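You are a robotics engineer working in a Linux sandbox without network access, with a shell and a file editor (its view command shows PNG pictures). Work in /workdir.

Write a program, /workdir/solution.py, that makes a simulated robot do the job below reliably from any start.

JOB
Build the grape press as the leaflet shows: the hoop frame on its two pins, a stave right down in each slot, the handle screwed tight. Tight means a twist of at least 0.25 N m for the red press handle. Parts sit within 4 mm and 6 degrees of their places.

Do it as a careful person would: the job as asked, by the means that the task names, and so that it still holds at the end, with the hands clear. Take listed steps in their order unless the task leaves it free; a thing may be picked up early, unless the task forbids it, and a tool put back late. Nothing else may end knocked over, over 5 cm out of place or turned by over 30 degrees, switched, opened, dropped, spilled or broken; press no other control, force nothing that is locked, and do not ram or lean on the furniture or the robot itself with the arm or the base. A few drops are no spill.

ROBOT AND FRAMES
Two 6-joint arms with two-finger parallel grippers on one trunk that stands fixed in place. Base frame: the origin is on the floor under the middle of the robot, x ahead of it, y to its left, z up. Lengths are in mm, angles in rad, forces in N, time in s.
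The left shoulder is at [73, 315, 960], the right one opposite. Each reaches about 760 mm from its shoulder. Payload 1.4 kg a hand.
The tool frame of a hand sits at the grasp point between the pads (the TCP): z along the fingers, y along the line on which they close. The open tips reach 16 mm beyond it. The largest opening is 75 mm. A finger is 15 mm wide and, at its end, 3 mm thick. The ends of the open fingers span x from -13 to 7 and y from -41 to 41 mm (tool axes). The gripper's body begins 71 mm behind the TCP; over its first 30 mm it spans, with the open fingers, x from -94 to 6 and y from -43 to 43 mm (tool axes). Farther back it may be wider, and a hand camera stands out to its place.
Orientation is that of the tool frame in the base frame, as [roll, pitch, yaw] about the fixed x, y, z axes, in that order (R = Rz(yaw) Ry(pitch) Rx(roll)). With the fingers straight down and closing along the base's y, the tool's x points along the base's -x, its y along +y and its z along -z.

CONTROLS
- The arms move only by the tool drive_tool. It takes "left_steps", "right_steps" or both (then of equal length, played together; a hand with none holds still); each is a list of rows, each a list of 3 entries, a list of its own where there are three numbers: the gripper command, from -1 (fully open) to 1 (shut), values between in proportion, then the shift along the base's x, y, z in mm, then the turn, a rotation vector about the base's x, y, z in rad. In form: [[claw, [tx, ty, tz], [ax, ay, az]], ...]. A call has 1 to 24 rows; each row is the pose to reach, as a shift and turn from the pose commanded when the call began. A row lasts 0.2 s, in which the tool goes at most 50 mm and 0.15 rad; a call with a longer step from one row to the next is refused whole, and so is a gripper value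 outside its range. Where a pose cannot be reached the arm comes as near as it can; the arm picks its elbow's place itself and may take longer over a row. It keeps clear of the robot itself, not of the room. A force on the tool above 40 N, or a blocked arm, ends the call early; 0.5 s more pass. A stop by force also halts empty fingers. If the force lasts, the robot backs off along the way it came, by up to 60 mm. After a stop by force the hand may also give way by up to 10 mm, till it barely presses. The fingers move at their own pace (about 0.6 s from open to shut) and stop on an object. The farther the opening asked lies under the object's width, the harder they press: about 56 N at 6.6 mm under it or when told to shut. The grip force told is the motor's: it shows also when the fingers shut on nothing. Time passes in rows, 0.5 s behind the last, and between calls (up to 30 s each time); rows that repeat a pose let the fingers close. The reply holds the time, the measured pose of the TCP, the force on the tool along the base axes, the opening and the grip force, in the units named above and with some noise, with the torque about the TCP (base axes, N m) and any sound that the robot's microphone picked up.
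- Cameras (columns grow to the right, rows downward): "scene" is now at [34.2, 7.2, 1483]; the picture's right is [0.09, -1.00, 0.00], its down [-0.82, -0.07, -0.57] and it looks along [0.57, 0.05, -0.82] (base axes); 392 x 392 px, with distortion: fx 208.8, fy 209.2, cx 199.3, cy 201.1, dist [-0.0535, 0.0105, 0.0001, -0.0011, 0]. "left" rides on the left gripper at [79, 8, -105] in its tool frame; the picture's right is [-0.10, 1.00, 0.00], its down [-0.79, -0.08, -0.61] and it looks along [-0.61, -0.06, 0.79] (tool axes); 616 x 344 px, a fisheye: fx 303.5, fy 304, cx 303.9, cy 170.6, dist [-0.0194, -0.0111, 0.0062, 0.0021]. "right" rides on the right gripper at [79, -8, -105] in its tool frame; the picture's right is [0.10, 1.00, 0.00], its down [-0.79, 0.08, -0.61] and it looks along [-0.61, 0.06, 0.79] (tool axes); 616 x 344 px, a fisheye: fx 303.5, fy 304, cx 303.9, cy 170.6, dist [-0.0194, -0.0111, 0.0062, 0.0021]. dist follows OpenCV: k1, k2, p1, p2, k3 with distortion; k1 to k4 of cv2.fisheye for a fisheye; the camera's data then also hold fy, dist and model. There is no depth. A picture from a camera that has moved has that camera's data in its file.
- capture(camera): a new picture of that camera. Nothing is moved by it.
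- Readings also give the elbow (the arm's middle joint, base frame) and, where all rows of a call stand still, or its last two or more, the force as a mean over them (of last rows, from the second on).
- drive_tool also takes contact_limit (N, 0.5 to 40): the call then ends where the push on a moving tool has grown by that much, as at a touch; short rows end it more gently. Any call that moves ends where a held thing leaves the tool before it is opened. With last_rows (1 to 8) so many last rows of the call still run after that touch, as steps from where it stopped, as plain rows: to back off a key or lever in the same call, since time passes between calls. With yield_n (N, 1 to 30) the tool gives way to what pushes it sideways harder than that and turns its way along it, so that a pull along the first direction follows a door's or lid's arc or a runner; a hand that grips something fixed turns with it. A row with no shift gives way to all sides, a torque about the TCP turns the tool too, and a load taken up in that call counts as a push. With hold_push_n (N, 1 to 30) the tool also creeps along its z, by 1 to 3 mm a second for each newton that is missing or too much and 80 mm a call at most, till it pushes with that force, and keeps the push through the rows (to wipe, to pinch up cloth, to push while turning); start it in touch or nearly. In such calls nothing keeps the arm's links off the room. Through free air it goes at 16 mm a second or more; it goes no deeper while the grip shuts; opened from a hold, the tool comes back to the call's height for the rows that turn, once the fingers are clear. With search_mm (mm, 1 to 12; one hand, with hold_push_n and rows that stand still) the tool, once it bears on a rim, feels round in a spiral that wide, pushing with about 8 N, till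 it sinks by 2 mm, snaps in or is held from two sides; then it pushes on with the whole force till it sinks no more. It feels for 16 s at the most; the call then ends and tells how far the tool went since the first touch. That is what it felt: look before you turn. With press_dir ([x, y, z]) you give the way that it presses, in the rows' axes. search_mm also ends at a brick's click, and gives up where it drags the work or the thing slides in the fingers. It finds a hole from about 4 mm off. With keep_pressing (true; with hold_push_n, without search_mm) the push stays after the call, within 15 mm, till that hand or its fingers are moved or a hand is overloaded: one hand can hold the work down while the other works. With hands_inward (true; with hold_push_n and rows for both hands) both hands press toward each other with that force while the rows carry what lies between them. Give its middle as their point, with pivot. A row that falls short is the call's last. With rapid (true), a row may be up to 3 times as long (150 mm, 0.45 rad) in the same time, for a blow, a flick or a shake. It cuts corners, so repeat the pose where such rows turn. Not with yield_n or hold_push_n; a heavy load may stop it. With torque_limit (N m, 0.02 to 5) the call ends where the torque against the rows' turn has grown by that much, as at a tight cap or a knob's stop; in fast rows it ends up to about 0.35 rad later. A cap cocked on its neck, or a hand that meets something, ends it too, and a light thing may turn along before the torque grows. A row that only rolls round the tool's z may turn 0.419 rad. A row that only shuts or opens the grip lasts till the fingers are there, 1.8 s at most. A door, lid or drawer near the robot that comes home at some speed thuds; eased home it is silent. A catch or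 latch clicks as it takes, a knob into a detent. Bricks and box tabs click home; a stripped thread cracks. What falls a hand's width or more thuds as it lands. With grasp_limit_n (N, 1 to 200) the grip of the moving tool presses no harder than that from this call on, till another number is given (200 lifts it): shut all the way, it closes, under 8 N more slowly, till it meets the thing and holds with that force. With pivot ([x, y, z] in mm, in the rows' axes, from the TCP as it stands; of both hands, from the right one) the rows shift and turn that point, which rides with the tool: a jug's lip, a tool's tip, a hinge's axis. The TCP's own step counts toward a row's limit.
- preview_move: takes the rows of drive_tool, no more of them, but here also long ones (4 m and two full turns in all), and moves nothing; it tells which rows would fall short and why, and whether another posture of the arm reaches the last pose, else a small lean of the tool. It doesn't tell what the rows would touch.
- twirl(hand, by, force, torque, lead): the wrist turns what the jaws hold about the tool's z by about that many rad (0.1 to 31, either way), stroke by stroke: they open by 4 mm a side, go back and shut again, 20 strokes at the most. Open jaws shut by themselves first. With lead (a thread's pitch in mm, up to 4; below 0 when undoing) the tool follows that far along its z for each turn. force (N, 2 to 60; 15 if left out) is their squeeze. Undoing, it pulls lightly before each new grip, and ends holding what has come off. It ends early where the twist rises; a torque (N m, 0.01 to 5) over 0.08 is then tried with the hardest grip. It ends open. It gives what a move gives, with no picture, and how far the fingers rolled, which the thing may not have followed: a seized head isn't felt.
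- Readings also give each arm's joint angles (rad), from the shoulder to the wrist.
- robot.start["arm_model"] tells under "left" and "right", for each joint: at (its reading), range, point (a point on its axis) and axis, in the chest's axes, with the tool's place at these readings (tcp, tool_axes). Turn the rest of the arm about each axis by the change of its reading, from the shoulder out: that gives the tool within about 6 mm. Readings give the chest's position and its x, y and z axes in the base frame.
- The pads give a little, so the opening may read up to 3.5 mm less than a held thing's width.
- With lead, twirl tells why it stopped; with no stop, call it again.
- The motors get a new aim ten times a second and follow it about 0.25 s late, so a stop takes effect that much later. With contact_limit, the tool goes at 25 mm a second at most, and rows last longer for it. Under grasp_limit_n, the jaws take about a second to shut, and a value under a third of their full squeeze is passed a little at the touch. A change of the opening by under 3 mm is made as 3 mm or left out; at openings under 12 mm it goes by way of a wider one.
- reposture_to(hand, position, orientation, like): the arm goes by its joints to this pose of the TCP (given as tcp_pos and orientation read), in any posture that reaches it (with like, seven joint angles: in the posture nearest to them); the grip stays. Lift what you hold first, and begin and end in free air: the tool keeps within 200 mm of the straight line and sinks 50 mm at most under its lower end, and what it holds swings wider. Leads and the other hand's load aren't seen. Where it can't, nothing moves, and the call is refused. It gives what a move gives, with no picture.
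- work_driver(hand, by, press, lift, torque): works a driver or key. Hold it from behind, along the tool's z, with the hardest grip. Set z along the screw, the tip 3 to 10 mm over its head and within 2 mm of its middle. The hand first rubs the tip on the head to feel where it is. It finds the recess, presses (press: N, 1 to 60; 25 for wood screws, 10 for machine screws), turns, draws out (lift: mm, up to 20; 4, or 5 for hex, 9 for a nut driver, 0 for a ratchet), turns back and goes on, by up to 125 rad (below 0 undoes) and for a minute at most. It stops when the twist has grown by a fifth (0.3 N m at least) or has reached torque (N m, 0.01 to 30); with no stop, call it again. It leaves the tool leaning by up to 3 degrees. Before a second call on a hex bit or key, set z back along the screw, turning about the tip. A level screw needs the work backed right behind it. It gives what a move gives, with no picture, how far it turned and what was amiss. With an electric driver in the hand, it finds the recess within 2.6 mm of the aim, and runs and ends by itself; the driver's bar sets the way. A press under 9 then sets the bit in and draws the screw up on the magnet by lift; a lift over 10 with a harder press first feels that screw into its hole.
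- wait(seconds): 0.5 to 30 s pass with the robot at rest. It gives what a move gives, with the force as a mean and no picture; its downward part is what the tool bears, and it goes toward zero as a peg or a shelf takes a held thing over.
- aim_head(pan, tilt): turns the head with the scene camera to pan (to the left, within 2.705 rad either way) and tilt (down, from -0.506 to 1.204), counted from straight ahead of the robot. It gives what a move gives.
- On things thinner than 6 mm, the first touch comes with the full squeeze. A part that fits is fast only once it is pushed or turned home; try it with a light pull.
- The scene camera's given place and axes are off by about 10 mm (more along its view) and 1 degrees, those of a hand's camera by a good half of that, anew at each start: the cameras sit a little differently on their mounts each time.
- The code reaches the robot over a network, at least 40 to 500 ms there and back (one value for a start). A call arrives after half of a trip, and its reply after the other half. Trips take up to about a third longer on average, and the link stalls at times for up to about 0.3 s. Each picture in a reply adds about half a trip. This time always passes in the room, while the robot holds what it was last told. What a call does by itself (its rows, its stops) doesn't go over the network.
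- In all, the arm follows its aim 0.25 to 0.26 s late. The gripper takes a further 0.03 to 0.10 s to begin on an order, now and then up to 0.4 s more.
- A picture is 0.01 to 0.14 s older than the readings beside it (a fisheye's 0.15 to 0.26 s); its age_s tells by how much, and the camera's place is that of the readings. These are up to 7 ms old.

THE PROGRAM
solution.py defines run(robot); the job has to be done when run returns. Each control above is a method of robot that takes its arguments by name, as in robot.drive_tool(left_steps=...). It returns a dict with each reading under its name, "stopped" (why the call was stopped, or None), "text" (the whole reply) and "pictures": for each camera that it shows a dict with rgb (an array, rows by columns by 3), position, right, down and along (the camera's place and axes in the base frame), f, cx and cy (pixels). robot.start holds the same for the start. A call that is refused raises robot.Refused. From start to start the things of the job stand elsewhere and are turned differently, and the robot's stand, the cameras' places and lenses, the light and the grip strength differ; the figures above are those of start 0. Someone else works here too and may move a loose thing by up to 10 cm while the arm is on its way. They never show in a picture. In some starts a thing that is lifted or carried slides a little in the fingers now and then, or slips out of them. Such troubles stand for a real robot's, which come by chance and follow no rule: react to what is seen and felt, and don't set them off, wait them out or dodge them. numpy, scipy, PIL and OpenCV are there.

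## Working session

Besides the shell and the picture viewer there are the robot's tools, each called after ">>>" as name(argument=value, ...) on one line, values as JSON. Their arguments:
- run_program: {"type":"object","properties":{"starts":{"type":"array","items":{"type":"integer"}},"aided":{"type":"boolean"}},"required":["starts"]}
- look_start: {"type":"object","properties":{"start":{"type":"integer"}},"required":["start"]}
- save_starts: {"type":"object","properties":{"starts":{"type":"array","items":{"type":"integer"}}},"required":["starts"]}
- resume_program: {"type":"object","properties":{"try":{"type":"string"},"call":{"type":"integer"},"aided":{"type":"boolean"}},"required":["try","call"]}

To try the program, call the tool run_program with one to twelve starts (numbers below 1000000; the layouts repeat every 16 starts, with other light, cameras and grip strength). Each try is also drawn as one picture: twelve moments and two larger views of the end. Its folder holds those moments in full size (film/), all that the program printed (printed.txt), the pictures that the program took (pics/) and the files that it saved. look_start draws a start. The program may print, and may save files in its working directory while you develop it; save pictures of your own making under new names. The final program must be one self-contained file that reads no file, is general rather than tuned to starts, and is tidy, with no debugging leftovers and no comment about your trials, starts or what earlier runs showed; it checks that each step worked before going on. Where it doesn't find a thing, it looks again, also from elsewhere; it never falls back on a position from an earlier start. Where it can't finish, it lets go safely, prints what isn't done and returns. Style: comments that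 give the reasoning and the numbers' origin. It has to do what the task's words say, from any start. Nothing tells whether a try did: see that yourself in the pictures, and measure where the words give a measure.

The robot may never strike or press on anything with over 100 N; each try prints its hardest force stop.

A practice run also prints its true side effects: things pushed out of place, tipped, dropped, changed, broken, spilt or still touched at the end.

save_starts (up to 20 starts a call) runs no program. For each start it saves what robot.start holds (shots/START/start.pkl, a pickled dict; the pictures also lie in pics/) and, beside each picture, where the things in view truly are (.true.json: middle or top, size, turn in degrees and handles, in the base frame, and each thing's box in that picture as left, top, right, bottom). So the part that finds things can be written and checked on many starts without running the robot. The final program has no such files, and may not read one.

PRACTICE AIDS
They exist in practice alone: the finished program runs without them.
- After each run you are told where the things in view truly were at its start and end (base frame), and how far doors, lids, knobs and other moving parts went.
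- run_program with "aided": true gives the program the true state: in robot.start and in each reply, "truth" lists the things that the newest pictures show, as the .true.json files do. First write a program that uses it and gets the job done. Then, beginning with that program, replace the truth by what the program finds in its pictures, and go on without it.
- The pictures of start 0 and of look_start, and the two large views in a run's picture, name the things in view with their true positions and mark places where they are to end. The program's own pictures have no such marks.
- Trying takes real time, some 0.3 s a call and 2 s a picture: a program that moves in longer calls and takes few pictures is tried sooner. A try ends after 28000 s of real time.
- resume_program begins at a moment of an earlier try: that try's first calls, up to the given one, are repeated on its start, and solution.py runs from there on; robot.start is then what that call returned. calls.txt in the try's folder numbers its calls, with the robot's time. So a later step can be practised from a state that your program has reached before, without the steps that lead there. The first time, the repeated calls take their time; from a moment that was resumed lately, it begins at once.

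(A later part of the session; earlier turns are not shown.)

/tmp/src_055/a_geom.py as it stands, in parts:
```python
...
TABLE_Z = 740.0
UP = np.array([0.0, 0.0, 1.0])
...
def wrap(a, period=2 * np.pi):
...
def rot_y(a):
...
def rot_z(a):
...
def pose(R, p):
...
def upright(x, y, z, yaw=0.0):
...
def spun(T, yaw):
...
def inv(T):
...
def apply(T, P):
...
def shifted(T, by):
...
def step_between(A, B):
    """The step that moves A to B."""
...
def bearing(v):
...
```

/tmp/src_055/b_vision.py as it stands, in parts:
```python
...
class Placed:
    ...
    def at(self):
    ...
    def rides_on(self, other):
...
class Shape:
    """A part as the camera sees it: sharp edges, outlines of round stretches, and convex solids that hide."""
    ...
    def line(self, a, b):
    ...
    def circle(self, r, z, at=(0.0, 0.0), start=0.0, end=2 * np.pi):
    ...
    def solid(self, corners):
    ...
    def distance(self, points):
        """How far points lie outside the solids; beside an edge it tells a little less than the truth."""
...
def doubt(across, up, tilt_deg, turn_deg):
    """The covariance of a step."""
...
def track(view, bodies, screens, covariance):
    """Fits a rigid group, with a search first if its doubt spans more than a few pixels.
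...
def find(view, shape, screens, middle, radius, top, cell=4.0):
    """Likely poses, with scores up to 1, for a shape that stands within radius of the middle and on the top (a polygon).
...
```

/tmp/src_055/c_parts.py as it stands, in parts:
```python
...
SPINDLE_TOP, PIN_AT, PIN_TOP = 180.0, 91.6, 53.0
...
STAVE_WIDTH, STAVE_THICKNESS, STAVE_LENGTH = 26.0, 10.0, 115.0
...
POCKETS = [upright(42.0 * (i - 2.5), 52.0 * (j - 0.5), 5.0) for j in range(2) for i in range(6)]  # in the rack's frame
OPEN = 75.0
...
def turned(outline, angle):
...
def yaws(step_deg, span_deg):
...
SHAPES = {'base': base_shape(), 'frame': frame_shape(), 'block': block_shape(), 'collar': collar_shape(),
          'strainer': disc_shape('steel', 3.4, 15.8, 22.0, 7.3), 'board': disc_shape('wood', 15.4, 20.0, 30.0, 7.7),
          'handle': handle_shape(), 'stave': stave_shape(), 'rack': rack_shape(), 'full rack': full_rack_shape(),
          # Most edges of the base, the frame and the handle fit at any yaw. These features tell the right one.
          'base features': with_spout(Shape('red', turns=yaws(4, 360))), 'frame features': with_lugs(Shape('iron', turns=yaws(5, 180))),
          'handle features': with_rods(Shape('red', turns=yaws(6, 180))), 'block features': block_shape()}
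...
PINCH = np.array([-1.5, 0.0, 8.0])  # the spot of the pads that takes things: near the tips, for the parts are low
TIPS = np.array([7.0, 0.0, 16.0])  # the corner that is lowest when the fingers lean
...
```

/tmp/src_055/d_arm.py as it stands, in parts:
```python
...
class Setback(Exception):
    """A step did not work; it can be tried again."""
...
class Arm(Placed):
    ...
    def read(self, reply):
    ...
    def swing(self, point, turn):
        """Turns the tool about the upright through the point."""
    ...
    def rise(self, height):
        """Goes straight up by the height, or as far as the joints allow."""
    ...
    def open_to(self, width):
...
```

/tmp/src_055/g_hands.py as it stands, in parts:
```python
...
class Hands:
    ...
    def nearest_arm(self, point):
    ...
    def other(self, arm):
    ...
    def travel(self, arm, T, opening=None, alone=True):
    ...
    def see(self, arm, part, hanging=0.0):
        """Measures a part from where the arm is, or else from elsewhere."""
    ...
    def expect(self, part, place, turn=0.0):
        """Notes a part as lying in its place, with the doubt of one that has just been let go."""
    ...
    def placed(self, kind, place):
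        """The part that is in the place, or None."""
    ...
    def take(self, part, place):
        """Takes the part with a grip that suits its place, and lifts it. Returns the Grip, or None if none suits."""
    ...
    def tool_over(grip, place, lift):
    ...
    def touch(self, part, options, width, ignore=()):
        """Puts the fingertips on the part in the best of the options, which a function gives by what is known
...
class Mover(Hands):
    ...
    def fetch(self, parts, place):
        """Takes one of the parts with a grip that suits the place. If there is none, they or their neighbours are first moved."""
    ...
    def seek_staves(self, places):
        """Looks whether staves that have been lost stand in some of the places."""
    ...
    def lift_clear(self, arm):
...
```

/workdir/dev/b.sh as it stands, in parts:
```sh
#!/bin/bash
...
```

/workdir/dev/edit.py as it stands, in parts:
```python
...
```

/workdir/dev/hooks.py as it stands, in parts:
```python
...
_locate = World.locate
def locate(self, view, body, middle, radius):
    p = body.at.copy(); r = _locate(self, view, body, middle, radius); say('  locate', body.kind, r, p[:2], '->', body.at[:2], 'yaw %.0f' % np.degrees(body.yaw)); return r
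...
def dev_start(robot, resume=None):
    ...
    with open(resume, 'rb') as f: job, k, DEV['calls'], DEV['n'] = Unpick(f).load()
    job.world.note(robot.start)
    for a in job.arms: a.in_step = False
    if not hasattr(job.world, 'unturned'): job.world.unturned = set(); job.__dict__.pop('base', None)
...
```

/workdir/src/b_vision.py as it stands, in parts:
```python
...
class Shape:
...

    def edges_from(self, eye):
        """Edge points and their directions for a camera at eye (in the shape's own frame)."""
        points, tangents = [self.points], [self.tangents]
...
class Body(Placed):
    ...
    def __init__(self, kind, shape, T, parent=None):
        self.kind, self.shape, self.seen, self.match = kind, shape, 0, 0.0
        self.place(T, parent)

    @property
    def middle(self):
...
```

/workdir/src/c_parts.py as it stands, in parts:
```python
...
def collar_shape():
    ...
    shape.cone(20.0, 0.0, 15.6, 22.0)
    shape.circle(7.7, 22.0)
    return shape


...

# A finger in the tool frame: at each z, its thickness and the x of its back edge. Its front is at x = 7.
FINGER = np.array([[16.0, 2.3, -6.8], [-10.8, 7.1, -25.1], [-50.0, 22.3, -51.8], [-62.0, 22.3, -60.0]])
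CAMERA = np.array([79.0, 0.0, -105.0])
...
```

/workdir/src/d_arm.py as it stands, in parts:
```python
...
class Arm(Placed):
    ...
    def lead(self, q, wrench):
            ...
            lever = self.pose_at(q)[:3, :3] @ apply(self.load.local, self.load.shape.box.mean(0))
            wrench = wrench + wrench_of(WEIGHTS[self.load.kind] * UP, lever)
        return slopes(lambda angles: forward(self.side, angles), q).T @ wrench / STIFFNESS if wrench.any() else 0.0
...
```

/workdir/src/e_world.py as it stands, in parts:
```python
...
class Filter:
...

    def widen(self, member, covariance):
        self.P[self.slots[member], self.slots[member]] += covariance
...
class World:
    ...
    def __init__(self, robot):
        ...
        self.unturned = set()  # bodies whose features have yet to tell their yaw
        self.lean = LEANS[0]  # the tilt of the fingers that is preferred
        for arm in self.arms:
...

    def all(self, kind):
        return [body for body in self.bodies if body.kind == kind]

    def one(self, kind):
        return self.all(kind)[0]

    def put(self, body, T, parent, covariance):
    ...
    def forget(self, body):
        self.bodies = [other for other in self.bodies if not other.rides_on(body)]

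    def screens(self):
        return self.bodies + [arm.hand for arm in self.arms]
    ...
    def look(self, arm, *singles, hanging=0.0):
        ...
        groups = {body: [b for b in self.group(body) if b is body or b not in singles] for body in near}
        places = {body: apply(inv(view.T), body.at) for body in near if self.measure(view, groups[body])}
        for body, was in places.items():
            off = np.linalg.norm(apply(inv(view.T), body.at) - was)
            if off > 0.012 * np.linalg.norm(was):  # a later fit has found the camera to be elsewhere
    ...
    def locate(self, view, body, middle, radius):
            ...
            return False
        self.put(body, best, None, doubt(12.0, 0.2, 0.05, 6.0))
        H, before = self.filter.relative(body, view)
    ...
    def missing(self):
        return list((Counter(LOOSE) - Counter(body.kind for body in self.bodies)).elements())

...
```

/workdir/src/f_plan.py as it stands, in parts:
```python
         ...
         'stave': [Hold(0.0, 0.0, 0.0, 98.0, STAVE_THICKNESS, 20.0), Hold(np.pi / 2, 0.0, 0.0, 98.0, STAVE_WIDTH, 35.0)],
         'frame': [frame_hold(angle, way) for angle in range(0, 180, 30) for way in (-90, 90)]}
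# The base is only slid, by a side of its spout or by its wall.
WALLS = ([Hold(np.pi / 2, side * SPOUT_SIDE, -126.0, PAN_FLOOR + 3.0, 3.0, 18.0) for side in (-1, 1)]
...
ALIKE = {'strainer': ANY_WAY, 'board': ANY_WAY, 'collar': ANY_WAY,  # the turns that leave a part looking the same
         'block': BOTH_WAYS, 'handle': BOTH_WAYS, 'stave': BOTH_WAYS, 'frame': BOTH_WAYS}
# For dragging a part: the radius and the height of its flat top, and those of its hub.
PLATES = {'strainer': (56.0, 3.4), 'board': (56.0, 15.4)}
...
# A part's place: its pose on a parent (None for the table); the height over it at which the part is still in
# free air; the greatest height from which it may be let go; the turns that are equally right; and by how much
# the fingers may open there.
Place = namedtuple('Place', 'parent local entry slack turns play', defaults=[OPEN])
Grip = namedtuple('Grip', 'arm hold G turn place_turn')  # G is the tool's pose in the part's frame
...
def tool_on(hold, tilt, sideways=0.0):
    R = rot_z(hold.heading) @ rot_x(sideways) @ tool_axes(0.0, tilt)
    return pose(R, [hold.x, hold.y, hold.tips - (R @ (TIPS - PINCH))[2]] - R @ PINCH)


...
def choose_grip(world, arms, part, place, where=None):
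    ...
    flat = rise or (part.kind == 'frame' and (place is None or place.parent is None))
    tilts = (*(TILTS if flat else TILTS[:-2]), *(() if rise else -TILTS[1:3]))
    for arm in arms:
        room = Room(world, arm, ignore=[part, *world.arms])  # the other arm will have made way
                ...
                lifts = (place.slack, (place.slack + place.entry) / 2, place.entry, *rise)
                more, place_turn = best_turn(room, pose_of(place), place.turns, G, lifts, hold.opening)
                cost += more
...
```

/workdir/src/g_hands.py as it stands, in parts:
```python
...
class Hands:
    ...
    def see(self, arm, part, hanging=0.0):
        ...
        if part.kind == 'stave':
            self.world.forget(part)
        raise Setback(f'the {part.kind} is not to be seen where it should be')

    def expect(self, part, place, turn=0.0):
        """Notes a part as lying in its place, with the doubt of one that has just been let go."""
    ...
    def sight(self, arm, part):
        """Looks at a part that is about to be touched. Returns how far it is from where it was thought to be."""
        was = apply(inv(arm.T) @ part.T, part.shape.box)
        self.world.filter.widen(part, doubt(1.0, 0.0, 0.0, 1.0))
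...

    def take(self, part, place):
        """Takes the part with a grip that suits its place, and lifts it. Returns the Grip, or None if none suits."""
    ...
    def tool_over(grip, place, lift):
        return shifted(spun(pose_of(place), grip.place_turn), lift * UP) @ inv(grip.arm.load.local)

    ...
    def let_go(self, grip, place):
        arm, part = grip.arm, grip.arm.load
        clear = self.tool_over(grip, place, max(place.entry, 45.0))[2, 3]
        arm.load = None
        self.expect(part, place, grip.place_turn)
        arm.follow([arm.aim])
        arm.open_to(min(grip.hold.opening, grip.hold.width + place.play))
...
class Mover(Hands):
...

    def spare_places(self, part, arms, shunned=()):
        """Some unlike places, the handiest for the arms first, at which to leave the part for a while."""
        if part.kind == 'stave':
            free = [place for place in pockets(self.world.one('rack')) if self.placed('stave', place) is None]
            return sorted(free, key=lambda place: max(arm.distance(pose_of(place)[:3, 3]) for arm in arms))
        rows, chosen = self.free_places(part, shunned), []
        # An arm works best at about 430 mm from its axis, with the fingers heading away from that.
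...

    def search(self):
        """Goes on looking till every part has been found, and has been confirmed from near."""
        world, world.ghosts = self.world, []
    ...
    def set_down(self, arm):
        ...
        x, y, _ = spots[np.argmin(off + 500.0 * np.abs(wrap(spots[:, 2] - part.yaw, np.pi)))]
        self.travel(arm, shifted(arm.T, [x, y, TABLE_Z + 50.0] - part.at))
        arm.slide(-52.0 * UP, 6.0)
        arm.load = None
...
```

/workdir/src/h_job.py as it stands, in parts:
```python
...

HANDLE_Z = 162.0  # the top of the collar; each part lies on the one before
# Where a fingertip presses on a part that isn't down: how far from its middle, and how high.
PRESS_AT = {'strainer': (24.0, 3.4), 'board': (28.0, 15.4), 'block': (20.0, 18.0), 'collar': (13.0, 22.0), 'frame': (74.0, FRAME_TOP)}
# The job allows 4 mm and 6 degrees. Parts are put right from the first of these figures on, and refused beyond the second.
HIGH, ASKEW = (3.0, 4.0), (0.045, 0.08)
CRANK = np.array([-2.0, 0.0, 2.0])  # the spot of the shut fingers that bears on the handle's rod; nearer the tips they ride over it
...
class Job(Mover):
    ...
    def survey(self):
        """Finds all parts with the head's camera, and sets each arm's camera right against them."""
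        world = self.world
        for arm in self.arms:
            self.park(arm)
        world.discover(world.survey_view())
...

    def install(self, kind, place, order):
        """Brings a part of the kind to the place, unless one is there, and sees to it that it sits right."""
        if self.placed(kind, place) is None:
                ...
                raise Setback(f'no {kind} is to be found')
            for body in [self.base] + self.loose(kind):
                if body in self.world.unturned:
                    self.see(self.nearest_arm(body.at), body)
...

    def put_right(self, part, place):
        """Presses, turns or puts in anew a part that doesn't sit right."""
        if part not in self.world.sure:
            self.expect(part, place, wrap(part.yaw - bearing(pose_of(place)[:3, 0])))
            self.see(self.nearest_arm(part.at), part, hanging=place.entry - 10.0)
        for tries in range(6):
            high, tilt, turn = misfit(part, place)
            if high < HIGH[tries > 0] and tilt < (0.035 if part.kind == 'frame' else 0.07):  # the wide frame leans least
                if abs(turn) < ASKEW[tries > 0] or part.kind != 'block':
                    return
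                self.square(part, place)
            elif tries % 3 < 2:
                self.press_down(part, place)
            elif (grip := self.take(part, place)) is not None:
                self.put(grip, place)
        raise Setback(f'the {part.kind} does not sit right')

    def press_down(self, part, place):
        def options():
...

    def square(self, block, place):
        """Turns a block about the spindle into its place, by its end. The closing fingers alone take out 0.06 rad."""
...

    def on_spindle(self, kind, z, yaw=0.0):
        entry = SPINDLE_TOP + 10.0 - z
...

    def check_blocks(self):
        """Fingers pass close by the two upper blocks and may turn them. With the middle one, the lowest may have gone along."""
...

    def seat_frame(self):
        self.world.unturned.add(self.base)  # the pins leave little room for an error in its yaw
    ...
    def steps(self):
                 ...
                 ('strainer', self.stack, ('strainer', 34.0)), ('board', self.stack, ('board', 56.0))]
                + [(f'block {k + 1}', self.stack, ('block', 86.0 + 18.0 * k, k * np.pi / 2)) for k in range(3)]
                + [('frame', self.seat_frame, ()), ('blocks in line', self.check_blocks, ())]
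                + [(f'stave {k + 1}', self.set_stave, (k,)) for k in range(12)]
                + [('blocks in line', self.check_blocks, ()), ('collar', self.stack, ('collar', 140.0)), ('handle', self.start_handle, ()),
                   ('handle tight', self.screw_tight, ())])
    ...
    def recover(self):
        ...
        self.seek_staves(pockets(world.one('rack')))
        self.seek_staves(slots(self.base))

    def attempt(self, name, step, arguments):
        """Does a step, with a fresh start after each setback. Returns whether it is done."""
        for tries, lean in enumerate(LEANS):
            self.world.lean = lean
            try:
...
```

```bash
cd /workdir && cp -r src /tmp/src_056 && python - <<'E'
exec(open('/workdir/dev/edit.py').read())
# ---- shapes
sub('b','''    def edges_from(self, eye):
''','''    def resting(self, R):
        """The pose at which the shape, so turned, touches the level z = 0 with its middle over the origin."""
        corners = np.concatenate(self.corners) @ R.T
        return pose(R, -np.r_[corners.mean(0)[:2], corners[:, 2].min()])

    def laid(self, R, levels, turns=(0.0,)):
        """The shape of the part when it rests so turned."""
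        shape, T = Shape(self.stuff, levels, turns), self.resting(R)
        shape.points, shape.tangents = apply(T, self.points), self.tangents @ R.T
        shape.rounds = [(apply(T, a), apply(T, b), r0, r1) for a, b, r0, r1 in self.rounds]
        for corners in self.corners:
            shape.solid(apply(T, corners))
        return shape

    def edges_from(self, eye):
''')
sub('b','''        self.kind, self.shape, self.seen, self.match = kind, shape, 0, 0.0
        self.place(T, parent)
''','''        self.kind, self.shape, self.seen, self.match = kind, shape, 0, 0.0
        self.name = kind  # this stays, while the kind also tells how a part lies after a fall
        self.place(T, parent)
''')
sub('c','''    shape.circle(7.7, 22.0)
    return shape
''','''    shape.circle(7.7, 0.0)
    shape.circle(7.7, 22.0)
    return shape
''')
sub('c','''
# A finger in the tool frame''','''# After a fall, a stave lies on its face, and the collar may lie on its head or on its side, which tapers by 0.2 rad.
FELLED = rot_y(np.pi / 2) @ rot_z(np.pi / 2)
SHAPES.update({'lying stave': SHAPES['stave'].laid(FELLED, (2.5, 8.0), yaws(10, 180)),
               'upturned collar': SHAPES['collar'].laid(rot_y(np.pi), (7.0, 19.0)),
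               'lying collar': SHAPES['collar'].laid(rot_y(np.pi / 2 + 0.2), (12.0, 22.0))})

# A finger in the tool frame''')
# ---- world
sub('e','''        self.lean = LEANS[0]''','''        self.wanted, self.dropped = LOOSE, set()  # the names of the parts to be sought on the table, and of those that have had a fall
        self.lean = LEANS[0]''')
sub('e','''    def all(self, kind):
        return [body for body in self.bodies if body.kind == kind]

    def one(self, kind):
        return self.all(kind)[0]
''','''    def all(self, name):
        return [body for body in self.bodies if body.name == name]

    def one(self, name):
        return self.all(name)[0]
''')
sub('e','''        places = {body: apply(inv(view.T), body.at) for body in near if self.measure(view, groups[body])}
''','''        places = {body: apply(inv(view.T), body.at) for body in near
                  if (body not in singles or len(self.lies(view, body)) == 1) and self.measure(view, groups[body])}
''')
block('e','    def locate(self','        self.put(body, best, None','''    def lies(self, view, body):
        """The ways in which a body may lie on the table, as far as the view can tell them apart."""
        if body.name == 'collar' and body.name in self.dropped and view.fisheye:
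            return ['collar', 'lying collar', 'upturned collar']
        return ['lying stave' if body.name == 'stave' else body.kind]

    def likeliest(self, view, body, riders, middle, radius):
        """Seeks a body on the table by its colour, and checks the likely places by their edges. Returns the best: (match, pose)."""
        screens = [other for other in self.screens() if not other.rides_on(body)]
        former, best, merit = body.T, (0.0, None), 0.2
        rough = doubt(9.0, 1.5, 0.4, 7.0)
        shape = SHAPES['full rack'] if body.kind == 'rack' and len(riders) > 8 else body.shape
        for score, T in find(view, shape, screens + self.ghosts * (not view.fisheye), middle, radius, self.table()):
            for turn in yaws(20, 360) if body.kind == 'lying collar' else (0.0,):  # its footprint doesn't tell its yaw
                body.place(spun(T, turn))
                search(view, [body] + riders, screens + [body] + riders, doubt(16.0, 1.5, 0.4, 8.0) if len(body.shape.points) > 200 else rough)
                match = track(view, [body] + riders, screens + [body] + riders, rough / 9.0)[0]
                if match > (0.6 if view.fisheye and body.name in (*SMALL, 'stave') else 0.45) and score * match > merit:
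                    best, merit = (match, upright(*body.at[:2], TABLE_Z, body.yaw)), score * match
        body.place(former)
        return best

    def locate(self, view, body, middle, radius):
        """Seeks a body within the radius of the middle, in each way that it may lie. Returns whether it is found."""
        riders = [other for other in self.bodies if other is not body and other.rides_on(body)]
        found = [(0.0, None, body.kind)]
        for kind in self.lies(view, body):
            body.kind, body.shape = kind, SHAPES[kind]
            found.append((*self.likeliest(view, body, riders, middle, radius), kind))
        _, best, kind = max(found, key=lambda entry: entry[0])
        body.kind, body.shape = kind, SHAPES[kind]
        if best is None:
            return False
''')
sub('e','''(Counter(LOOSE) - Counter(body.kind for body in self.bodies))''','''(Counter(self.wanted) - Counter(body.name for body in self.bodies))''')
sub('d','WEIGHTS[self.load.kind]','WEIGHTS[self.load.name]')
# ---- plan
sub('f','''for angle in range(0, 180, 30) for way in (-90, 90)]}
''','''for angle in range(0, 180, 30) for way in (-90, 90)],
         'lying stave': [Hold(heading, x, 0.0, 2.5, STAVE_WIDTH, 40.0, 0.01 * (40.0 - x)) for heading in (0.0, np.pi) for x in (40.0, 20.0, 0.0)],
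         'upturned collar': [Hold(heading, 0.0, 0.0, 11.0, 40.0, 56.0) for heading in (0.0, np.pi)],  # both by the wide rim
         'lying collar': [Hold(heading, -10.0, 0.0, 11.0, 40.0, 56.0) for heading in (0.0, np.pi)]}
''')
sub('f',''''stave': BOTH_WAYS, 'frame': BOTH_WAYS}
''',''''stave': BOTH_WAYS, 'frame': BOTH_WAYS,
         'lying stave': BOTH_WAYS, 'upturned collar': ANY_WAY, 'lying collar': (0.0,)}
''')
sub('f','''# free air; the greatest height from which it may be let go; the turns that are equally right; and by how much
# the fingers may open there.
Place = namedtuple('Place', 'parent local entry slack turns play', defaults=[OPEN])''','''# free air; the greatest height from which it may be let go; the turns that are equally right; by how much the
# fingers may open there; and the pose within it of a part that is to be tipped over.
Place = namedtuple('Place', 'parent local entry slack turns play tipped', defaults=[OPEN, np.eye(4)])''')
sub('f','''    return pose(R, [hold.x, hold.y, hold.tips - (R @ (TIPS - PINCH))[2]] - R @ PINCH)
''','''    lowest = TIPS * [-1.0 if tilt < 0.0 else 1.0, 1.0, 1.0]
    return pose(R, [hold.x, hold.y, hold.tips - (R @ (lowest - PINCH))[2]] - R @ PINCH)
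''')
sub('f','''    tilts = (*(TILTS if flat else TILTS[:-2]), *(() if rise else -TILTS[1:3]))
''','''    back = () if rise else TILTS[1:3] if part.kind == part.name else TILTS[1:7]  # a fallen part takes a wide swing
    tilts = (*(TILTS if flat else TILTS[:-2]), *np.negative(back))
''')
sub('f','place.turns, G, lifts, hold.opening)','place.turns, place.tipped @ G, lifts, hold.opening)')
# ---- hands
block('g','''        was = apply(inv(arm.T) @ part.T, part.shape.box)''','    def take(self','''        kind, was = part.kind, apply(inv(arm.T) @ part.T, part.shape.box)
        self.world.filter.widen(part, doubt(1.0, 0.0, 0.0, 1.0))
        seen = self.world.look(arm, part)[1]
        there = part in seen or (part.parent in seen and part.seen < ENOUGH_POINTS)
        if not there:
            self.world.sure.discard(part)
            self.see(arm, part)
        if part.kind != kind:
            raise Setback(f'the {part.name} does not lie as it seemed to')
        return np.linalg.norm(apply(inv(arm.T) @ part.T, part.shape.box) - was, axis=1).max() if there else np.inf

''')
sub('g','''grip.place_turn), lift * UP) @ inv(grip.arm.load.local)''','''grip.place_turn), lift * UP) @ place.tipped @ inv(grip.arm.load.local)''')
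sub('g','''    def search(self):
''','''    def stand_up(self, stave):
        """Takes a stave that lies on the table, and stands it in the rack."""
        world, tipped = self.world, inv(SHAPES['stave'].resting(FELLED))
        free = [place._replace(tipped=tipped) for place in self.free_pockets([self.nearest_arm(stave.at)])]
        place = next((place for place in free if choose_grip(world, self.arms, stave, place)), free[-1])
        grip = self.fetch([stave], place)
        stave.kind, stave.shape, held = 'stave', SHAPES['stave'], stave.local @ inv(tipped)
        world.put(stave, grip.arm.T @ held, grip.arm, doubt_in_fingers(stave, held, 1.0, 0.025, 0.01))
        self.put(grip._replace(G=tipped @ grip.G), place._replace(tipped=np.eye(4)))

    def tip_over(self, collar):
        """Tips the collar from its head to its side, or from there to its foot. The hand can't swing that far over the
        table, but the collar falls the rest of the way from 53 and 38 degrees on."""
        tipped = collar.shape.resting(rot_y(-np.radians(72 if collar.kind == 'upturned collar' else 60)))
        spots = [place._replace(turns=ANY_WAY, tipped=tipped) for place in self.spare_places(collar, [self.nearest_arm(collar.at)])]
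        place = next((place for place in spots if choose_grip(self.world, self.arms, collar, place)), spots[0])
        self.put(self.fetch([collar], place), place)

    def search(self):
''')
sub('g','''    def spare_places(self, part, arms, shunned=()):
''','''    def free_pockets(self, arms):
        free = [place for place in pockets(self.world.one('rack')) if self.placed('stave', place) is None]
        return sorted(free, key=lambda place: max(arm.distance(pose_of(place)[:3, 3]) for arm in arms))

    def spare_places(self, part, arms, shunned=()):
''')
sub('g','''            free = [place for place in pockets(self.world.one('rack')) if self.placed('stave', place) is None]
            return sorted(free, key=lambda place: max(arm.distance(pose_of(place)[:3, 3]) for arm in arms))
''','''            return self.free_pockets(arms)
''')
sub('g','''            self.world.forget(part)
            arm.load = part = None
''','''            self.world.forget(part)
            self.world.dropped.add(part.name)
            arm.load = part = None
''')
sub('g','''        self.travel(arm, shifted(arm.T, [x, y, TABLE_Z + 50.0] - part.at))
''','''        lowest = apply(part.T, part.shape.points)[:, 2].min()
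        self.travel(arm, shifted(arm.T, [x - part.at[0], y - part.at[1], TABLE_Z + 50.0 - lowest]))
''')
sub('g','''        arm.load = None
        self.world.put(part, upright(x, y, TABLE_Z, part.yaw)''','''        arm.load = None
        self.world.dropped.add(part.name)
        self.world.put(part, upright(x, y, TABLE_Z, part.yaw)''')
# ---- job
sub('h','''            for body in [self.base] + self.loose(kind):
''','''            self.set_upright(kind)
            for body in [self.base] + self.loose(kind):
''')
sub('h','''    def install(self, kind, place, order):
''','''    def set_upright(self, kind):
        """Gets the parts of the kind that have fallen over on their feet again."""
        for _ in range(6):
            fallen = [part for part in self.loose(kind) if part.kind != kind]
            if not fallen:
                return
            (self.stand_up if kind == 'stave' else self.tip_over)(fallen[0])
        raise Setback(f'the {kind} does not stay upright')

    def install(self, kind, place, order):
''')
sub('h','''        world = self.world
        self.withdraw()
''','''        world, world.wanted = self.world, LOOSE
        self.withdraw()
''')
sub('h','''        self.seek_staves(slots(self.base))
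''','''        self.seek_staves(slots(self.base))
        if not self.loose('stave'):  # one that has fallen on the table is best seen and reached when the rack is empty
            world.wanted = LOOSE + ('stave',) * len(POCKETS)
            world.discover(view)
            self.search()
''')
E
sed -i "s/^    for a in job.arms: a.in_step = False/&\n    for b in job.world.bodies + job.world.ghosts: b.name = getattr(b, 'name', b.kind)\n    if not hasattr(job.world, 'wanted'): job.world.wanted, job.world.dropped = LOOSE, set()/" dev/hooks.py
cat >> dev/hooks.py <<'E'
_lk = World.likeliest
def likeliest(self, view, body, *a):
    r = _lk(self, view, body, *a)
    if body.name in self.dropped or body.name == 'stave': say('   as', body.kind, '%.2f' % r[0])
    return r
World.likeliest = likeliest
_mm = World.measure_mount
def measure_mount(self, view, hand):
    T0 = inv(view.T) @ hand.T; _mm(self, view, hand); DEV['m'].append('hand:%.2f(%.1f)' % (hand.match, np.linalg.norm(step_between(view.T @ T0, hand.T)[:3])))
World.measure_mount = measure_mount
E
dev/b.sh "resume='/workdir/runs/056_start188/ck20.pkl', last=20"; grep "===== 20" runs/056_start188/log.txt; grep -n "^def shifted" -A3 src/a_geom.py
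```

```text
1337.3 c590 ===== 20 stave 12
89:def shifted(T, by):
90-    return pose(T[:3, :3], T[:3, 3] + by)
91-
92-
```

>>> resume_program(try="056_start188", call=590)

```text
start 188: the program ran to its end; ended at 1345 s after 6 calls; force stops 0; side effects: none; picture: runs/057_start188/film.png
truly, at the start (base frame, mm): grape press base middle [476.0, -50.0, 830.0], turned -90.0 degrees; steel strainer middle [555.0, -268.0, 751.0], turned -88.0 degrees; round pressing board middle [640.0, -463.0, 755.0], turned -24.0 degrees; pressing block middle [659.0, -28.0, 749.0], turned -63.0 degrees; pressing block middle [394.0, -265.0, 749.0], turned -115.0 degrees; pressing block middle [308.0, -72.0, 749.0], turned 93.0 degrees; brass thrust collar middle [678.0, -342.0, 751.0], turned -121.0 degrees; slotted hoop frame middle [554.0, 218.0, 782.0], turned -93.0 degrees; oak stave middle [354.0, 343.0, 802.0], turned -95.0 degrees; oak stave middle [350.0, 302.0, 802.0], turned -95.0 degrees; oak stave middle [347.0, 260.0, 802.0], turned -95.0 degrees; oak stave middle [343.0, 218.0, 802.0], turned -95.0 degrees; oak stave middle [340.0, 176.0, 802.0], turned -95.0 degrees; oak stave middle [336.0, 134.0, 802.0], turned -95.0 degrees; oak stave middle [405.0, 339.0, 802.0], turned -95.0 degrees; oak stave middle [402.0, 297.0, 802.0], turned -95.0 degrees
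truly, at the end (base frame, mm): grape press base middle [404.0, -32.0, 830.0], turned -92.0 degrees; steel strainer middle [415.0, -32.0, 785.0], turned -46.0 degrees; round pressing board middle [413.0, -33.0, 811.0], turned 30.0 degrees; pressing block middle [416.0, -31.0, 871.0], turned -91.0 degrees; pressing block middle [414.0, -32.0, 835.0], turned -91.0 degrees; pressing block middle [414.0, -31.0, 853.0], turned -2.0 degrees; brass thrust collar middle [678.0, -342.0, 751.0], turned -121.0 degrees; slotted hoop frame middle [415.0, -31.0, 816.0], turned -92.0 degrees; oak stave middle [413.0, -100.0, 832.0], turned 178.0 degrees; oak stave middle [472.0, -67.0, 832.0], turned -122.0 degrees; oak stave middle [482.0, -34.0, 832.0], turned -92.0 degrees; oak stave middle [451.0, 26.0, 832.0], turned -32.0 degrees; oak stave middle [383.0, 29.0, 832.0], turned -152.0 degrees; oak stave middle [347.0, -29.0, 832.0], turned -92.0 degrees; oak stave middle [447.0, -91.0, 832.0], turned -152.0 degrees; oak stave middle [473.0, 144.0, 745.0], turned -42.0 degrees
stave 12: no stave is to be found
 0.8))
    ~~~~~~~~~~~~~~~~~^^^^^^^^^^^^^^^^^^^^^^^^^^^^^^^
  File "solution.py", line 1119, in drift
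    self.P[rest, :] *= kept
    ~~~~~~^^^^^^^^^
TypeError: 'NoneType' object is not subscriptable
```

```bash
cd /workdir && python - <<'E'
exec(open('/workdir/dev/edit.py').read())
sub('e','''    def widen(self, member''','''    def drop(self, member):
        gone = self.slots.pop(member, slice(0, 0))
        self.P, size = np.delete(np.delete(self.P, gone, 0), gone, 1), gone.stop - gone.start
        self.slots = {other: slot if slot.start < gone.start else slice(slot.start - size, slot.stop - size) for other, slot in self.slots.items()}

    def widen(self, member''')
sub('e','''        self.bodies = [other for other in self.bodies if not other.rides_on(body)]
''','''        self.bodies = [other for other in self.bodies if not other.rides_on(body)]
        self.filter.drop(body)
''')
sub('dev/hooks.py','''    job.world.note(robot.start)
''','''    if job.world.filter.P is None:
        F = job.world.filter; P = Unpick(open(resume[:-6] + '12.pkl', 'rb')).load()[0].world.filter.P; n = max(s.stop for s in F.slots.values())
        F.P = block_diag(P, *[doubt(.3, .3, .3, 1.)] * ((n - len(P)) // 6))
        for m in list(F.slots):
            if isinstance(m, Body) and m not in job.world.bodies: F.drop(m)
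    job.world.note(robot.start)
''')
E
dev/b.sh "resume='/workdir/runs/056_start188/ck20.pkl', last=20"
```

```text
(no output)
```

>>> resume_program(try="056_start188", call=590)

```text
start 188: the program ran to its end; ended at 1912 s after 180 calls; force stops 0; side effects: none; picture: runs/058_start188/film.png
truly, at the start (base frame, mm): grape press base middle [476.0, -50.0, 830.0], turned -90.0 degrees; steel strainer middle [555.0, -268.0, 751.0], turned -88.0 degrees; round pressing board middle [640.0, -463.0, 755.0], turned -24.0 degrees; pressing block middle [659.0, -28.0, 749.0], turned -63.0 degrees; pressing block middle [394.0, -265.0, 749.0], turned -115.0 degrees; pressing block middle [308.0, -72.0, 749.0], turned 93.0 degrees; brass thrust collar middle [678.0, -342.0, 751.0], turned -121.0 degrees; slotted hoop frame middle [554.0, 218.0, 782.0], turned -93.0 degrees; oak stave middle [354.0, 343.0, 802.0], turned -95.0 degrees; oak stave middle [350.0, 302.0, 802.0], turned -95.0 degrees; oak stave middle [347.0, 260.0, 802.0], turned -95.0 degrees; oak stave middle [343.0, 218.0, 802.0], turned -95.0 degrees; oak stave middle [340.0, 176.0, 802.0], turned -95.0 degrees; oak stave middle [336.0, 134.0, 802.0], turned -95.0 degrees; oak stave middle [405.0, 339.0, 802.0], turned -95.0 degrees; oak stave middle [402.0, 297.0, 802.0], turned -95.0 degrees
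truly, at the end (base frame, mm): grape press base middle [404.0, -32.0, 830.0], turned -92.0 degrees; round pressing board middle [413.0, -33.0, 811.0], turned 30.0 degrees; pressing block middle [416.0, -31.0, 871.0], turned -91.0 degrees; pressing block middle [414.0, -32.0, 835.0], turned -91.0 degrees; pressing block middle [414.0, -31.0, 853.0], turned -2.0 degrees; brass thrust collar middle [678.0, -342.0, 751.0], turned -121.0 degrees; slotted hoop frame middle [415.0, -31.0, 816.0], turned -92.0 degrees; oak stave middle [413.0, -100.0, 832.0], turned 178.0 degrees; oak stave middle [472.0, -67.0, 832.0], turned -122.0 degrees; oak stave middle [482.0, -34.0, 832.0], turned -92.0 degrees; oak stave middle [451.0, 26.0, 832.0], turned -32.0 degrees; oak stave middle [383.0, 29.0, 832.0], turned -152.0 degrees; oak stave middle [347.0, -29.0, 832.0], turned -92.0 degrees; oak stave middle [447.0, -91.0, 832.0], turned -152.0 degrees; oak stave middle [403.0, 234.0, 775.0], turned -30.0 degrees; oak stave middle [475.0, 1.0, 832.0], turned -62.0 degrees
stave 12: no stave is to be found
stave 12: the stave is not to be seen where it should be
stave 12: no grip gets a lying stave to its place
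stave 12: no grip gets a lying stave to its place
stave 12: no grip gets a lying stave to its place
stave 12: no grip gets a lying stave to its place
, arguments): job.withdraw(); raise RuntimeError('gave up ' + name)
                                                               ^^^^^^^^^^^^^^^^^^^^^^^^^^^^^^^^^^^^^
RuntimeError: gave up stave 12
```

```bash
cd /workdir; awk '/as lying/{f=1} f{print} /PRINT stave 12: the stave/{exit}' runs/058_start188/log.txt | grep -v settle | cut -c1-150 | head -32
```

```text
1415.1 c618    as lying stave 0.93
1415.1 c618   locate lying stave True [0. 0.] -> [478.7 141.4] yaw 47
1432.8 c623 look 157 left hand:0.90(0.0) rack:0.98/124(1.0,0.1) base:0.69/1454(0.6,0.1) lyin:0.92/162(2.6,0.1)
1432.8 c623 grip lying stave left hold [ 0.   0.   0.   2.5 26.  40.   0.4] tilt 25 turns 0 0 1.0s
1432.8 c623 grip lying stave left hold [ 0.   0.   0.   2.5 26.  40.   0.4] tilt 25 turns 0 0 1.0s
1447.3 c625 look 158 left rack:0.80/286(1.2,0.2) base:0.70>>0.79/206(2.4,0.1) lyin:0.85/147(2.1,0.3)
1451.0 c627 look 159 left rack:0.73/244(0.7,0.2) base:0.85>>0.93/137(2.0,0.2) lyin:0.89/147(2.1,0.3)
1456.5 c630   slide [ -0.   -0.  -16.5] short [ 0.4 -0.6  0.4] F [-0.1, 1.0, 2.6] lag [-2.2 -2.8  1.6 -2.9  2.9  1. ]
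1457.9 c631   grip 0.0 -> 25.2 at [480.3 139.8 759.8]
1459.9 c632   slide [ 0.  0. 55.] short [-1.2  0.3  4. ] F [-0.1, -0.1, -1.0] lag [ -2.  -19.   17.9  -4.1   6.2  -4.9]
1459.9 c633 look 160 left rack:0.78/281(0.4,0.1) base:0.78/198(0.9,0.1) lyin:0.87/67(0.6,0.6)
1480.4 c637   watcher far 391 across 0.89 elev 43
1480.4 c638 look 161 left rack:0.90/152(0.9,0.0) base:0.67/719(0.8,0.2) stav:0.88/68(1.5,0.5)
1480.4 c639 look 162 right hand:0.88(0.0) rack:1.00/148(0.9,0.1) base:0.69/275(1.1,0.3) stav:0.84/126(0.3,0.1)
1486.7 c641   slide [ -0.  -0. -26.] short [ 0.1 -0.4  0.5] F [-0.3, -0.6, 1.8] lag [-1.6 -1.9  0.   0.6  2.3  4.3]
1486.7 c642 look 163 right hand:0.83(0.0) rack:1.00/123(0.1,0.0) base:0.70/274(0.0,0.1) stav:0.83/88(0.2,0.0)
1488.8 c643   slide [-0. -0. -8.] short [-0.5 -0.6 -0.3] F [-0.2, 0.4, 0.7] lag [ -0.1   7.6   3.2 -13.7  -5.8  -6. ]
1491.4 c645   grip 40.0 -> 40.2 at [389.9 252.8 804.8]
1493.4 c647 look 164 left rack:0.88/105(0.7,0.1) base:0.68/646(0.2,0.1) stav:0.89/110(1.8,2.4)
1493.4 c647 grip stave left hold [ 0.  0.  0. 98. 10. 20.  0.] tilt 31 turns 180 0 0.1s
1512.3 c652 look 165 left rack:0.59/128(0.6,0.1) base:0.47/1054(0.6,0.1) !stav:0.00/111(0.0,0.0)
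1512.3 c653 look 166 left rack:0.59/128(0.1,0.0) base:0.47/1054(0.1,0.0) !stav:0.00/111(0.0,0.0)
1518.8 c654 REPLY drive_tool None [([353.5, 269.6, 920.9], [0.1, -0.7, -0.4])] {'heard': 'thud'} ['heard: thud']
1522.2 c656 look 167 left hand:0.97(0.0) rack:0.94/290(0.7,0.1) base:0.70/1755(0.5,0.1) !stav:0.05/133(0.0,0.0)
1527.0 c658 look 168 left hand:0.92(0.0) rack:0.94/247(1.3,0.1) base:0.67/1012(0.5,0.1) !stav:0.03/132(0.0,0.0)
1532.6 c660 look 169 left hand:0.97(0.0) rack:0.93/249(0.4,0.1) base:0.66/1266(0.1,0.0) !stav:0.08/133(0.0,0.0)
1532.6 c660 PRINT stave 12: the stave is not to be seen where it should be
```

```bash
cd /workdir && python - <<'E'
exec(open('/workdir/dev/edit.py').read())
sub('g','''        clear = self.tool_over(grip, place, max(place.entry, 45.0))[2, 3]
''','''        clear = max(self.tool_over(grip, place, max(place.entry, 45.0))[2, 3], pose_of(place)[2, 3] + part.shape.box[1, 2] + 35.0)
''')
# block line-up
block('h','    def put_right(self','    def press_down','''    def put_right(self, part, place):
        """Presses down or puts in anew a part that doesn't sit right."""
        if part not in self.world.sure:
            self.expect(part, place, wrap(part.yaw - bearing(pose_of(place)[:3, 0])))
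            self.see(self.nearest_arm(part.at), part, hanging=place.entry - 10.0)
        for tries in range(6):
            high, tilt, _ = misfit(part, place)
            if high < HIGH[tries > 0] and tilt < (0.035 if part.kind == 'frame' else 0.07):  # the wide frame leans least
                return
            if tries % 3 < 2:
                self.press_down(part, place)
            elif (grip := self.take(part, place)) is not None:
                self.put(grip, place)
        raise Setback(f'the {part.kind} does not sit right')

''')
block('h','    def square(self','    def on_spindle','''    def square(self, place):
        """Turns the block that is in the place about the spindle, by its end. The closing fingers alone take out 0.06 rad."""
        block, holds = self.placed('block', place), [Hold(0.0, x, 0.0, 10.0, 34.0, 45.0) for x in (-30.0, -35.0, -24.0, 29.0)]
        off = misfit(block, place)[2]
        rest = off - np.clip(off, -0.06, 0.06)
        touched = self.touch(self.base, lambda: [(0.5 * tilt, spun(pose_of(place), turn + rest) @ tool_on(hold, tilt), np.zeros(3))
                                                 for hold in holds for turn in BOTH_WAYS for tilt in TILTS[:-2]], holds[0].opening)
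        if touched is None:
            return
        arm = touched[0]
        arm.open_to(holds[0].width - 2.0)
        with contextlib.suppress(Setback):  # at the end of the reach, what has been gained is kept
            if rest:
                arm.swing(self.base.at, -rest)
        arm.open_to(holds[0].opening)
        for carried_along in self.world.all('block'):
            if carried_along.parent is self.base and carried_along.at[2] > block.at[2]:
                self.world.put(carried_along, spun(carried_along.T, -off), self.base, doubt(0.6, 0.5, 0.3, 5.0))
        self.expect(block, place)
        arm.rise(SPINDLE_TOP - 15.0 - place.local[2, 3])

''')
block('h','    def check_blocks(self','    def seat_frame','''    def line_up(self, count):
        """Sees that so many blocks lie in line. Fingers pass close by them, and whatever turns one may turn the others."""
        places = [self.on_spindle('block', 86.0 + 18.0 * k, k * np.pi / 2) for k in range(count)]
        for tries in range(8):
            offs = [self.turn_of(place) for place in places[::-1]][::-1]  # the upper ones first, for they hide the others
            k = next((k for k, off in enumerate(offs) if abs(off) > ASKEW[tries > 0 or k < 2]), None)
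            if k is None:
                return
            if (k, count) == (0, 3) and abs(offs[2] - offs[0]) > ASKEW[1]:  # the fingers get down only past a top block that is in line with it
                self.square(places[2]._replace(local=spun(places[2].local, offs[0])))
            else:
                self.square(places[k])
        raise Setback('the blocks do not stay in line')

''')
sub('h','''                + [(f'block {k + 1}', self.stack, ('block', 86.0 + 18.0 * k, k * np.pi / 2)) for k in range(3)]
                + [('frame', self.seat_frame, ()), ('blocks in line', self.check_blocks, ())]''','''                + [(f'block {k + 1}', self.set_block, (k,)) for k in range(3)]
                + [('frame', self.seat_frame, ()), ('blocks in line', self.line_up, (3,))]''')
sub('h','''[('blocks in line', self.check_blocks, ()), ('collar',''','''[('blocks in line', self.line_up, (3,)), ('collar',''')
sub('h','''    def seat_frame(self):''','''    def set_block(self, k):
        self.stack('block', *BLOCKS[k])
        self.line_up(k + 1)

    def seat_frame(self):''')
sub('h','''[self.on_spindle('block', 86.0 + 18.0 * k, k * np.pi / 2) for k in range(count)]''','''[self.on_spindle('block', z, yaw) for z, yaw in BLOCKS[:count]]''')
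sub('h','''HANDLE_Z = 162.0  # the top of the collar; each part lies on the one before
''','''BLOCKS = [(86.0, 0.0), (104.0, np.pi / 2), (122.0, 0.0)]  # heights and yaws: each part lies on the one before, the blocks crosswise
HANDLE_Z = 162.0  # the top of the collar
''')
sub('h','''HIGH, ASKEW = (3.0, 4.0), (0.045, 0.08)''','''HIGH, ASKEW = (3.0, 4.0), (0.055, 0.075)''')
E
dev/b.sh "resume='/workdir/runs/056_start188/ck20.pkl', last=21"
```

```text
(no output)
```

>>> resume_program(try="056_start188", call=590)

```text
start 188: the program ran to its end; ended at 1936 s after 238 calls; force stops 0; side effects: none; picture: runs/059_start188/film.png
truly, at the start (base frame, mm): grape press base middle [476.0, -50.0, 830.0], turned -90.0 degrees; steel strainer middle [555.0, -268.0, 751.0], turned -88.0 degrees; round pressing board middle [640.0, -463.0, 755.0], turned -24.0 degrees; pressing block middle [659.0, -28.0, 749.0], turned -63.0 degrees; pressing block middle [394.0, -265.0, 749.0], turned -115.0 degrees; pressing block middle [308.0, -72.0, 749.0], turned 93.0 degrees; brass thrust collar middle [678.0, -342.0, 751.0], turned -121.0 degrees; slotted hoop frame middle [554.0, 218.0, 782.0], turned -93.0 degrees; oak stave middle [354.0, 343.0, 802.0], turned -95.0 degrees; oak stave middle [350.0, 302.0, 802.0], turned -95.0 degrees; oak stave middle [347.0, 260.0, 802.0], turned -95.0 degrees; oak stave middle [343.0, 218.0, 802.0], turned -95.0 degrees; oak stave middle [340.0, 176.0, 802.0], turned -95.0 degrees; oak stave middle [336.0, 134.0, 802.0], turned -95.0 degrees; oak stave middle [405.0, 339.0, 802.0], turned -95.0 degrees; oak stave middle [402.0, 297.0, 802.0], turned -95.0 degrees
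truly, at the end (base frame, mm): grape press base middle [404.0, -32.0, 830.0], turned -92.0 degrees; round pressing board middle [413.0, -33.0, 811.0], turned 30.0 degrees; pressing block middle [416.0, -31.0, 871.0], turned -91.0 degrees; pressing block middle [414.0, -32.0, 835.0], turned -91.0 degrees; pressing block middle [414.0, -31.0, 853.0], turned -2.0 degrees; brass thrust collar middle [678.0, -342.0, 751.0], turned -121.0 degrees; slotted hoop frame middle [415.0, -31.0, 816.0], turned -92.0 degrees; oak stave middle [413.0, -100.0, 832.0], turned 178.0 degrees; oak stave middle [472.0, -67.0, 832.0], turned -122.0 degrees; oak stave middle [482.0, -34.0, 832.0], turned -92.0 degrees; oak stave middle [451.0, 26.0, 832.0], turned -32.0 degrees; oak stave middle [383.0, 29.0, 832.0], turned -152.0 degrees; oak stave middle [347.0, -29.0, 832.0], turned -92.0 degrees; oak stave middle [447.0, -91.0, 832.0], turned -152.0 degrees; oak stave middle [379.0, -89.0, 832.0], turned -32.0 degrees; oak stave middle [475.0, 1.0, 832.0], turned -62.0 degrees
stave 12: no stave is to be found
blocks in line: the block is not to be seen where it should be
blocks in line: the block is not to be seen where it should be
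blocks in line: the block is not to be seen where it should be
blocks in line: the block is not to be seen where it should be
blocks in line: the block is not to be seen where it should be
blocks in line: the block is not to be seen where it should be
ments): job.withdraw(); raise RuntimeError('gave up ' + name)
                                                               ^^^^^^^^^^^^^^^^^^^^^^^^^^^^^^^^^^^^^
RuntimeError: gave up blocks in line
```

```bash
cd /workdir && python - <<'E'
exec(open('/workdir/dev/edit.py').read())
sub('h','''        for tries in range(8):
            offs = [self.turn_of(place) for place in places[::-1]][::-1]  # the upper ones first, for they hide the others
''','''        suspect = bool(self.loose('stave'))
        for tries in range(8):
            offs = [0.0] + [self.turn_of(place) for place in places[:0:-1]][::-1]  # from the top down, for each hides the next
            # Walled in by the staves, the lowest shows only when well out of line. It is then sought only if the middle one has turned.
            suspect = suspect or abs(offs[1]) > ASKEW[1]
            if suspect:
                with contextlib.suppress(Setback):
                    offs[0] = self.turn_of(places[0])
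            # The top block has the narrower limit, since the handle may yet turn it by 2 degrees.
''')
E
dev/b.sh "resume='/workdir/runs/056_start180/ck22.pkl', last=22" - <<'E'
_ds = dev_start
def dev_start(robot, resume=None):
    job, k = _ds(robot, resume)
    c = job.world.one('collar'); a = job.arms[1]; a.load = c; a.claw = 1.0; job.parked = {job.arms[0]}
    for arm in job.arms: arm.forget()
    job.lift_clear(a)
    return job, k
E
```

```text
(no output)
```

>>> resume_program(try="056_start180", call=491)

```text
start 180: the program ran to its end; ended at 1278 s after 72 calls; force stops 0; side effects: none; picture: runs/060_start180/film.png
truly, at the start (base frame, mm): grape press base middle [486.0, 107.0, 830.0], turned -86.0 degrees; steel strainer middle [620.0, -127.0, 751.0], turned -91.0 degrees; round pressing board middle [624.0, -309.0, 755.0], turned -78.0 degrees; pressing block middle [452.0, -318.0, 749.0], turned -40.0 degrees; pressing block middle [426.0, -90.0, 749.0], turned -104.0 degrees; pressing block middle [343.0, -77.0, 749.0], turned -91.0 degrees; brass thrust collar middle [427.0, -196.0, 751.0], turned 65.0 degrees; slotted hoop frame middle [503.0, 393.0, 782.0], turned -92.0 degrees; oak stave middle [321.0, 510.0, 802.0], turned -90.0 degrees; oak stave middle [321.0, 468.0, 802.0], turned -90.0 degrees; oak stave middle [321.0, 426.0, 802.0], turned -90.0 degrees; oak stave middle [321.0, 384.0, 802.0], turned -90.0 degrees; oak stave middle [321.0, 342.0, 802.0], turned -90.0 degrees; oak stave middle [321.0, 300.0, 802.0], turned -90.0 degrees; oak stave middle [373.0, 510.0, 802.0], turned -90.0 degrees; oak stave middle [373.0, 468.0, 802.0], turned -90.0 degrees
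truly, at the end (base frame, mm): grape press base middle [406.0, 88.0, 830.0], turned -84.0 degrees; steel strainer middle [416.0, 89.0, 785.0], turned -65.0 degrees; round pressing board middle [416.0, 89.0, 811.0], turned -29.0 degrees; pressing block middle [416.0, 88.0, 871.0], turned 98.0 degrees; pressing block middle [416.0, 89.0, 835.0], turned -84.0 degrees; pressing block middle [416.0, 90.0, 853.0], turned 6.0 degrees; brass thrust collar middle [416.0, 89.0, 891.0], turned 129.0 degrees; slotted hoop frame middle [417.0, 90.0, 816.0], turned -84.0 degrees; oak stave middle [424.0, 22.0, 832.0], turned -174.0 degrees; oak stave middle [479.0, 62.0, 832.0], turned -114.0 degrees; oak stave middle [472.0, 129.0, 832.0], turned 126.0 degrees; oak stave middle [410.0, 158.0, 832.0], turned -174.0 degrees; oak stave middle [355.0, 118.0, 832.0], turned -114.0 degrees; oak stave middle [362.0, 50.0, 832.0], turned -54.0 degrees; oak stave middle [456.0, 35.0, 832.0], turned -144.0 degrees; oak stave middle [485.0, 97.0, 832.0], turned -84.0 degrees
collar: no collar is to be found
```

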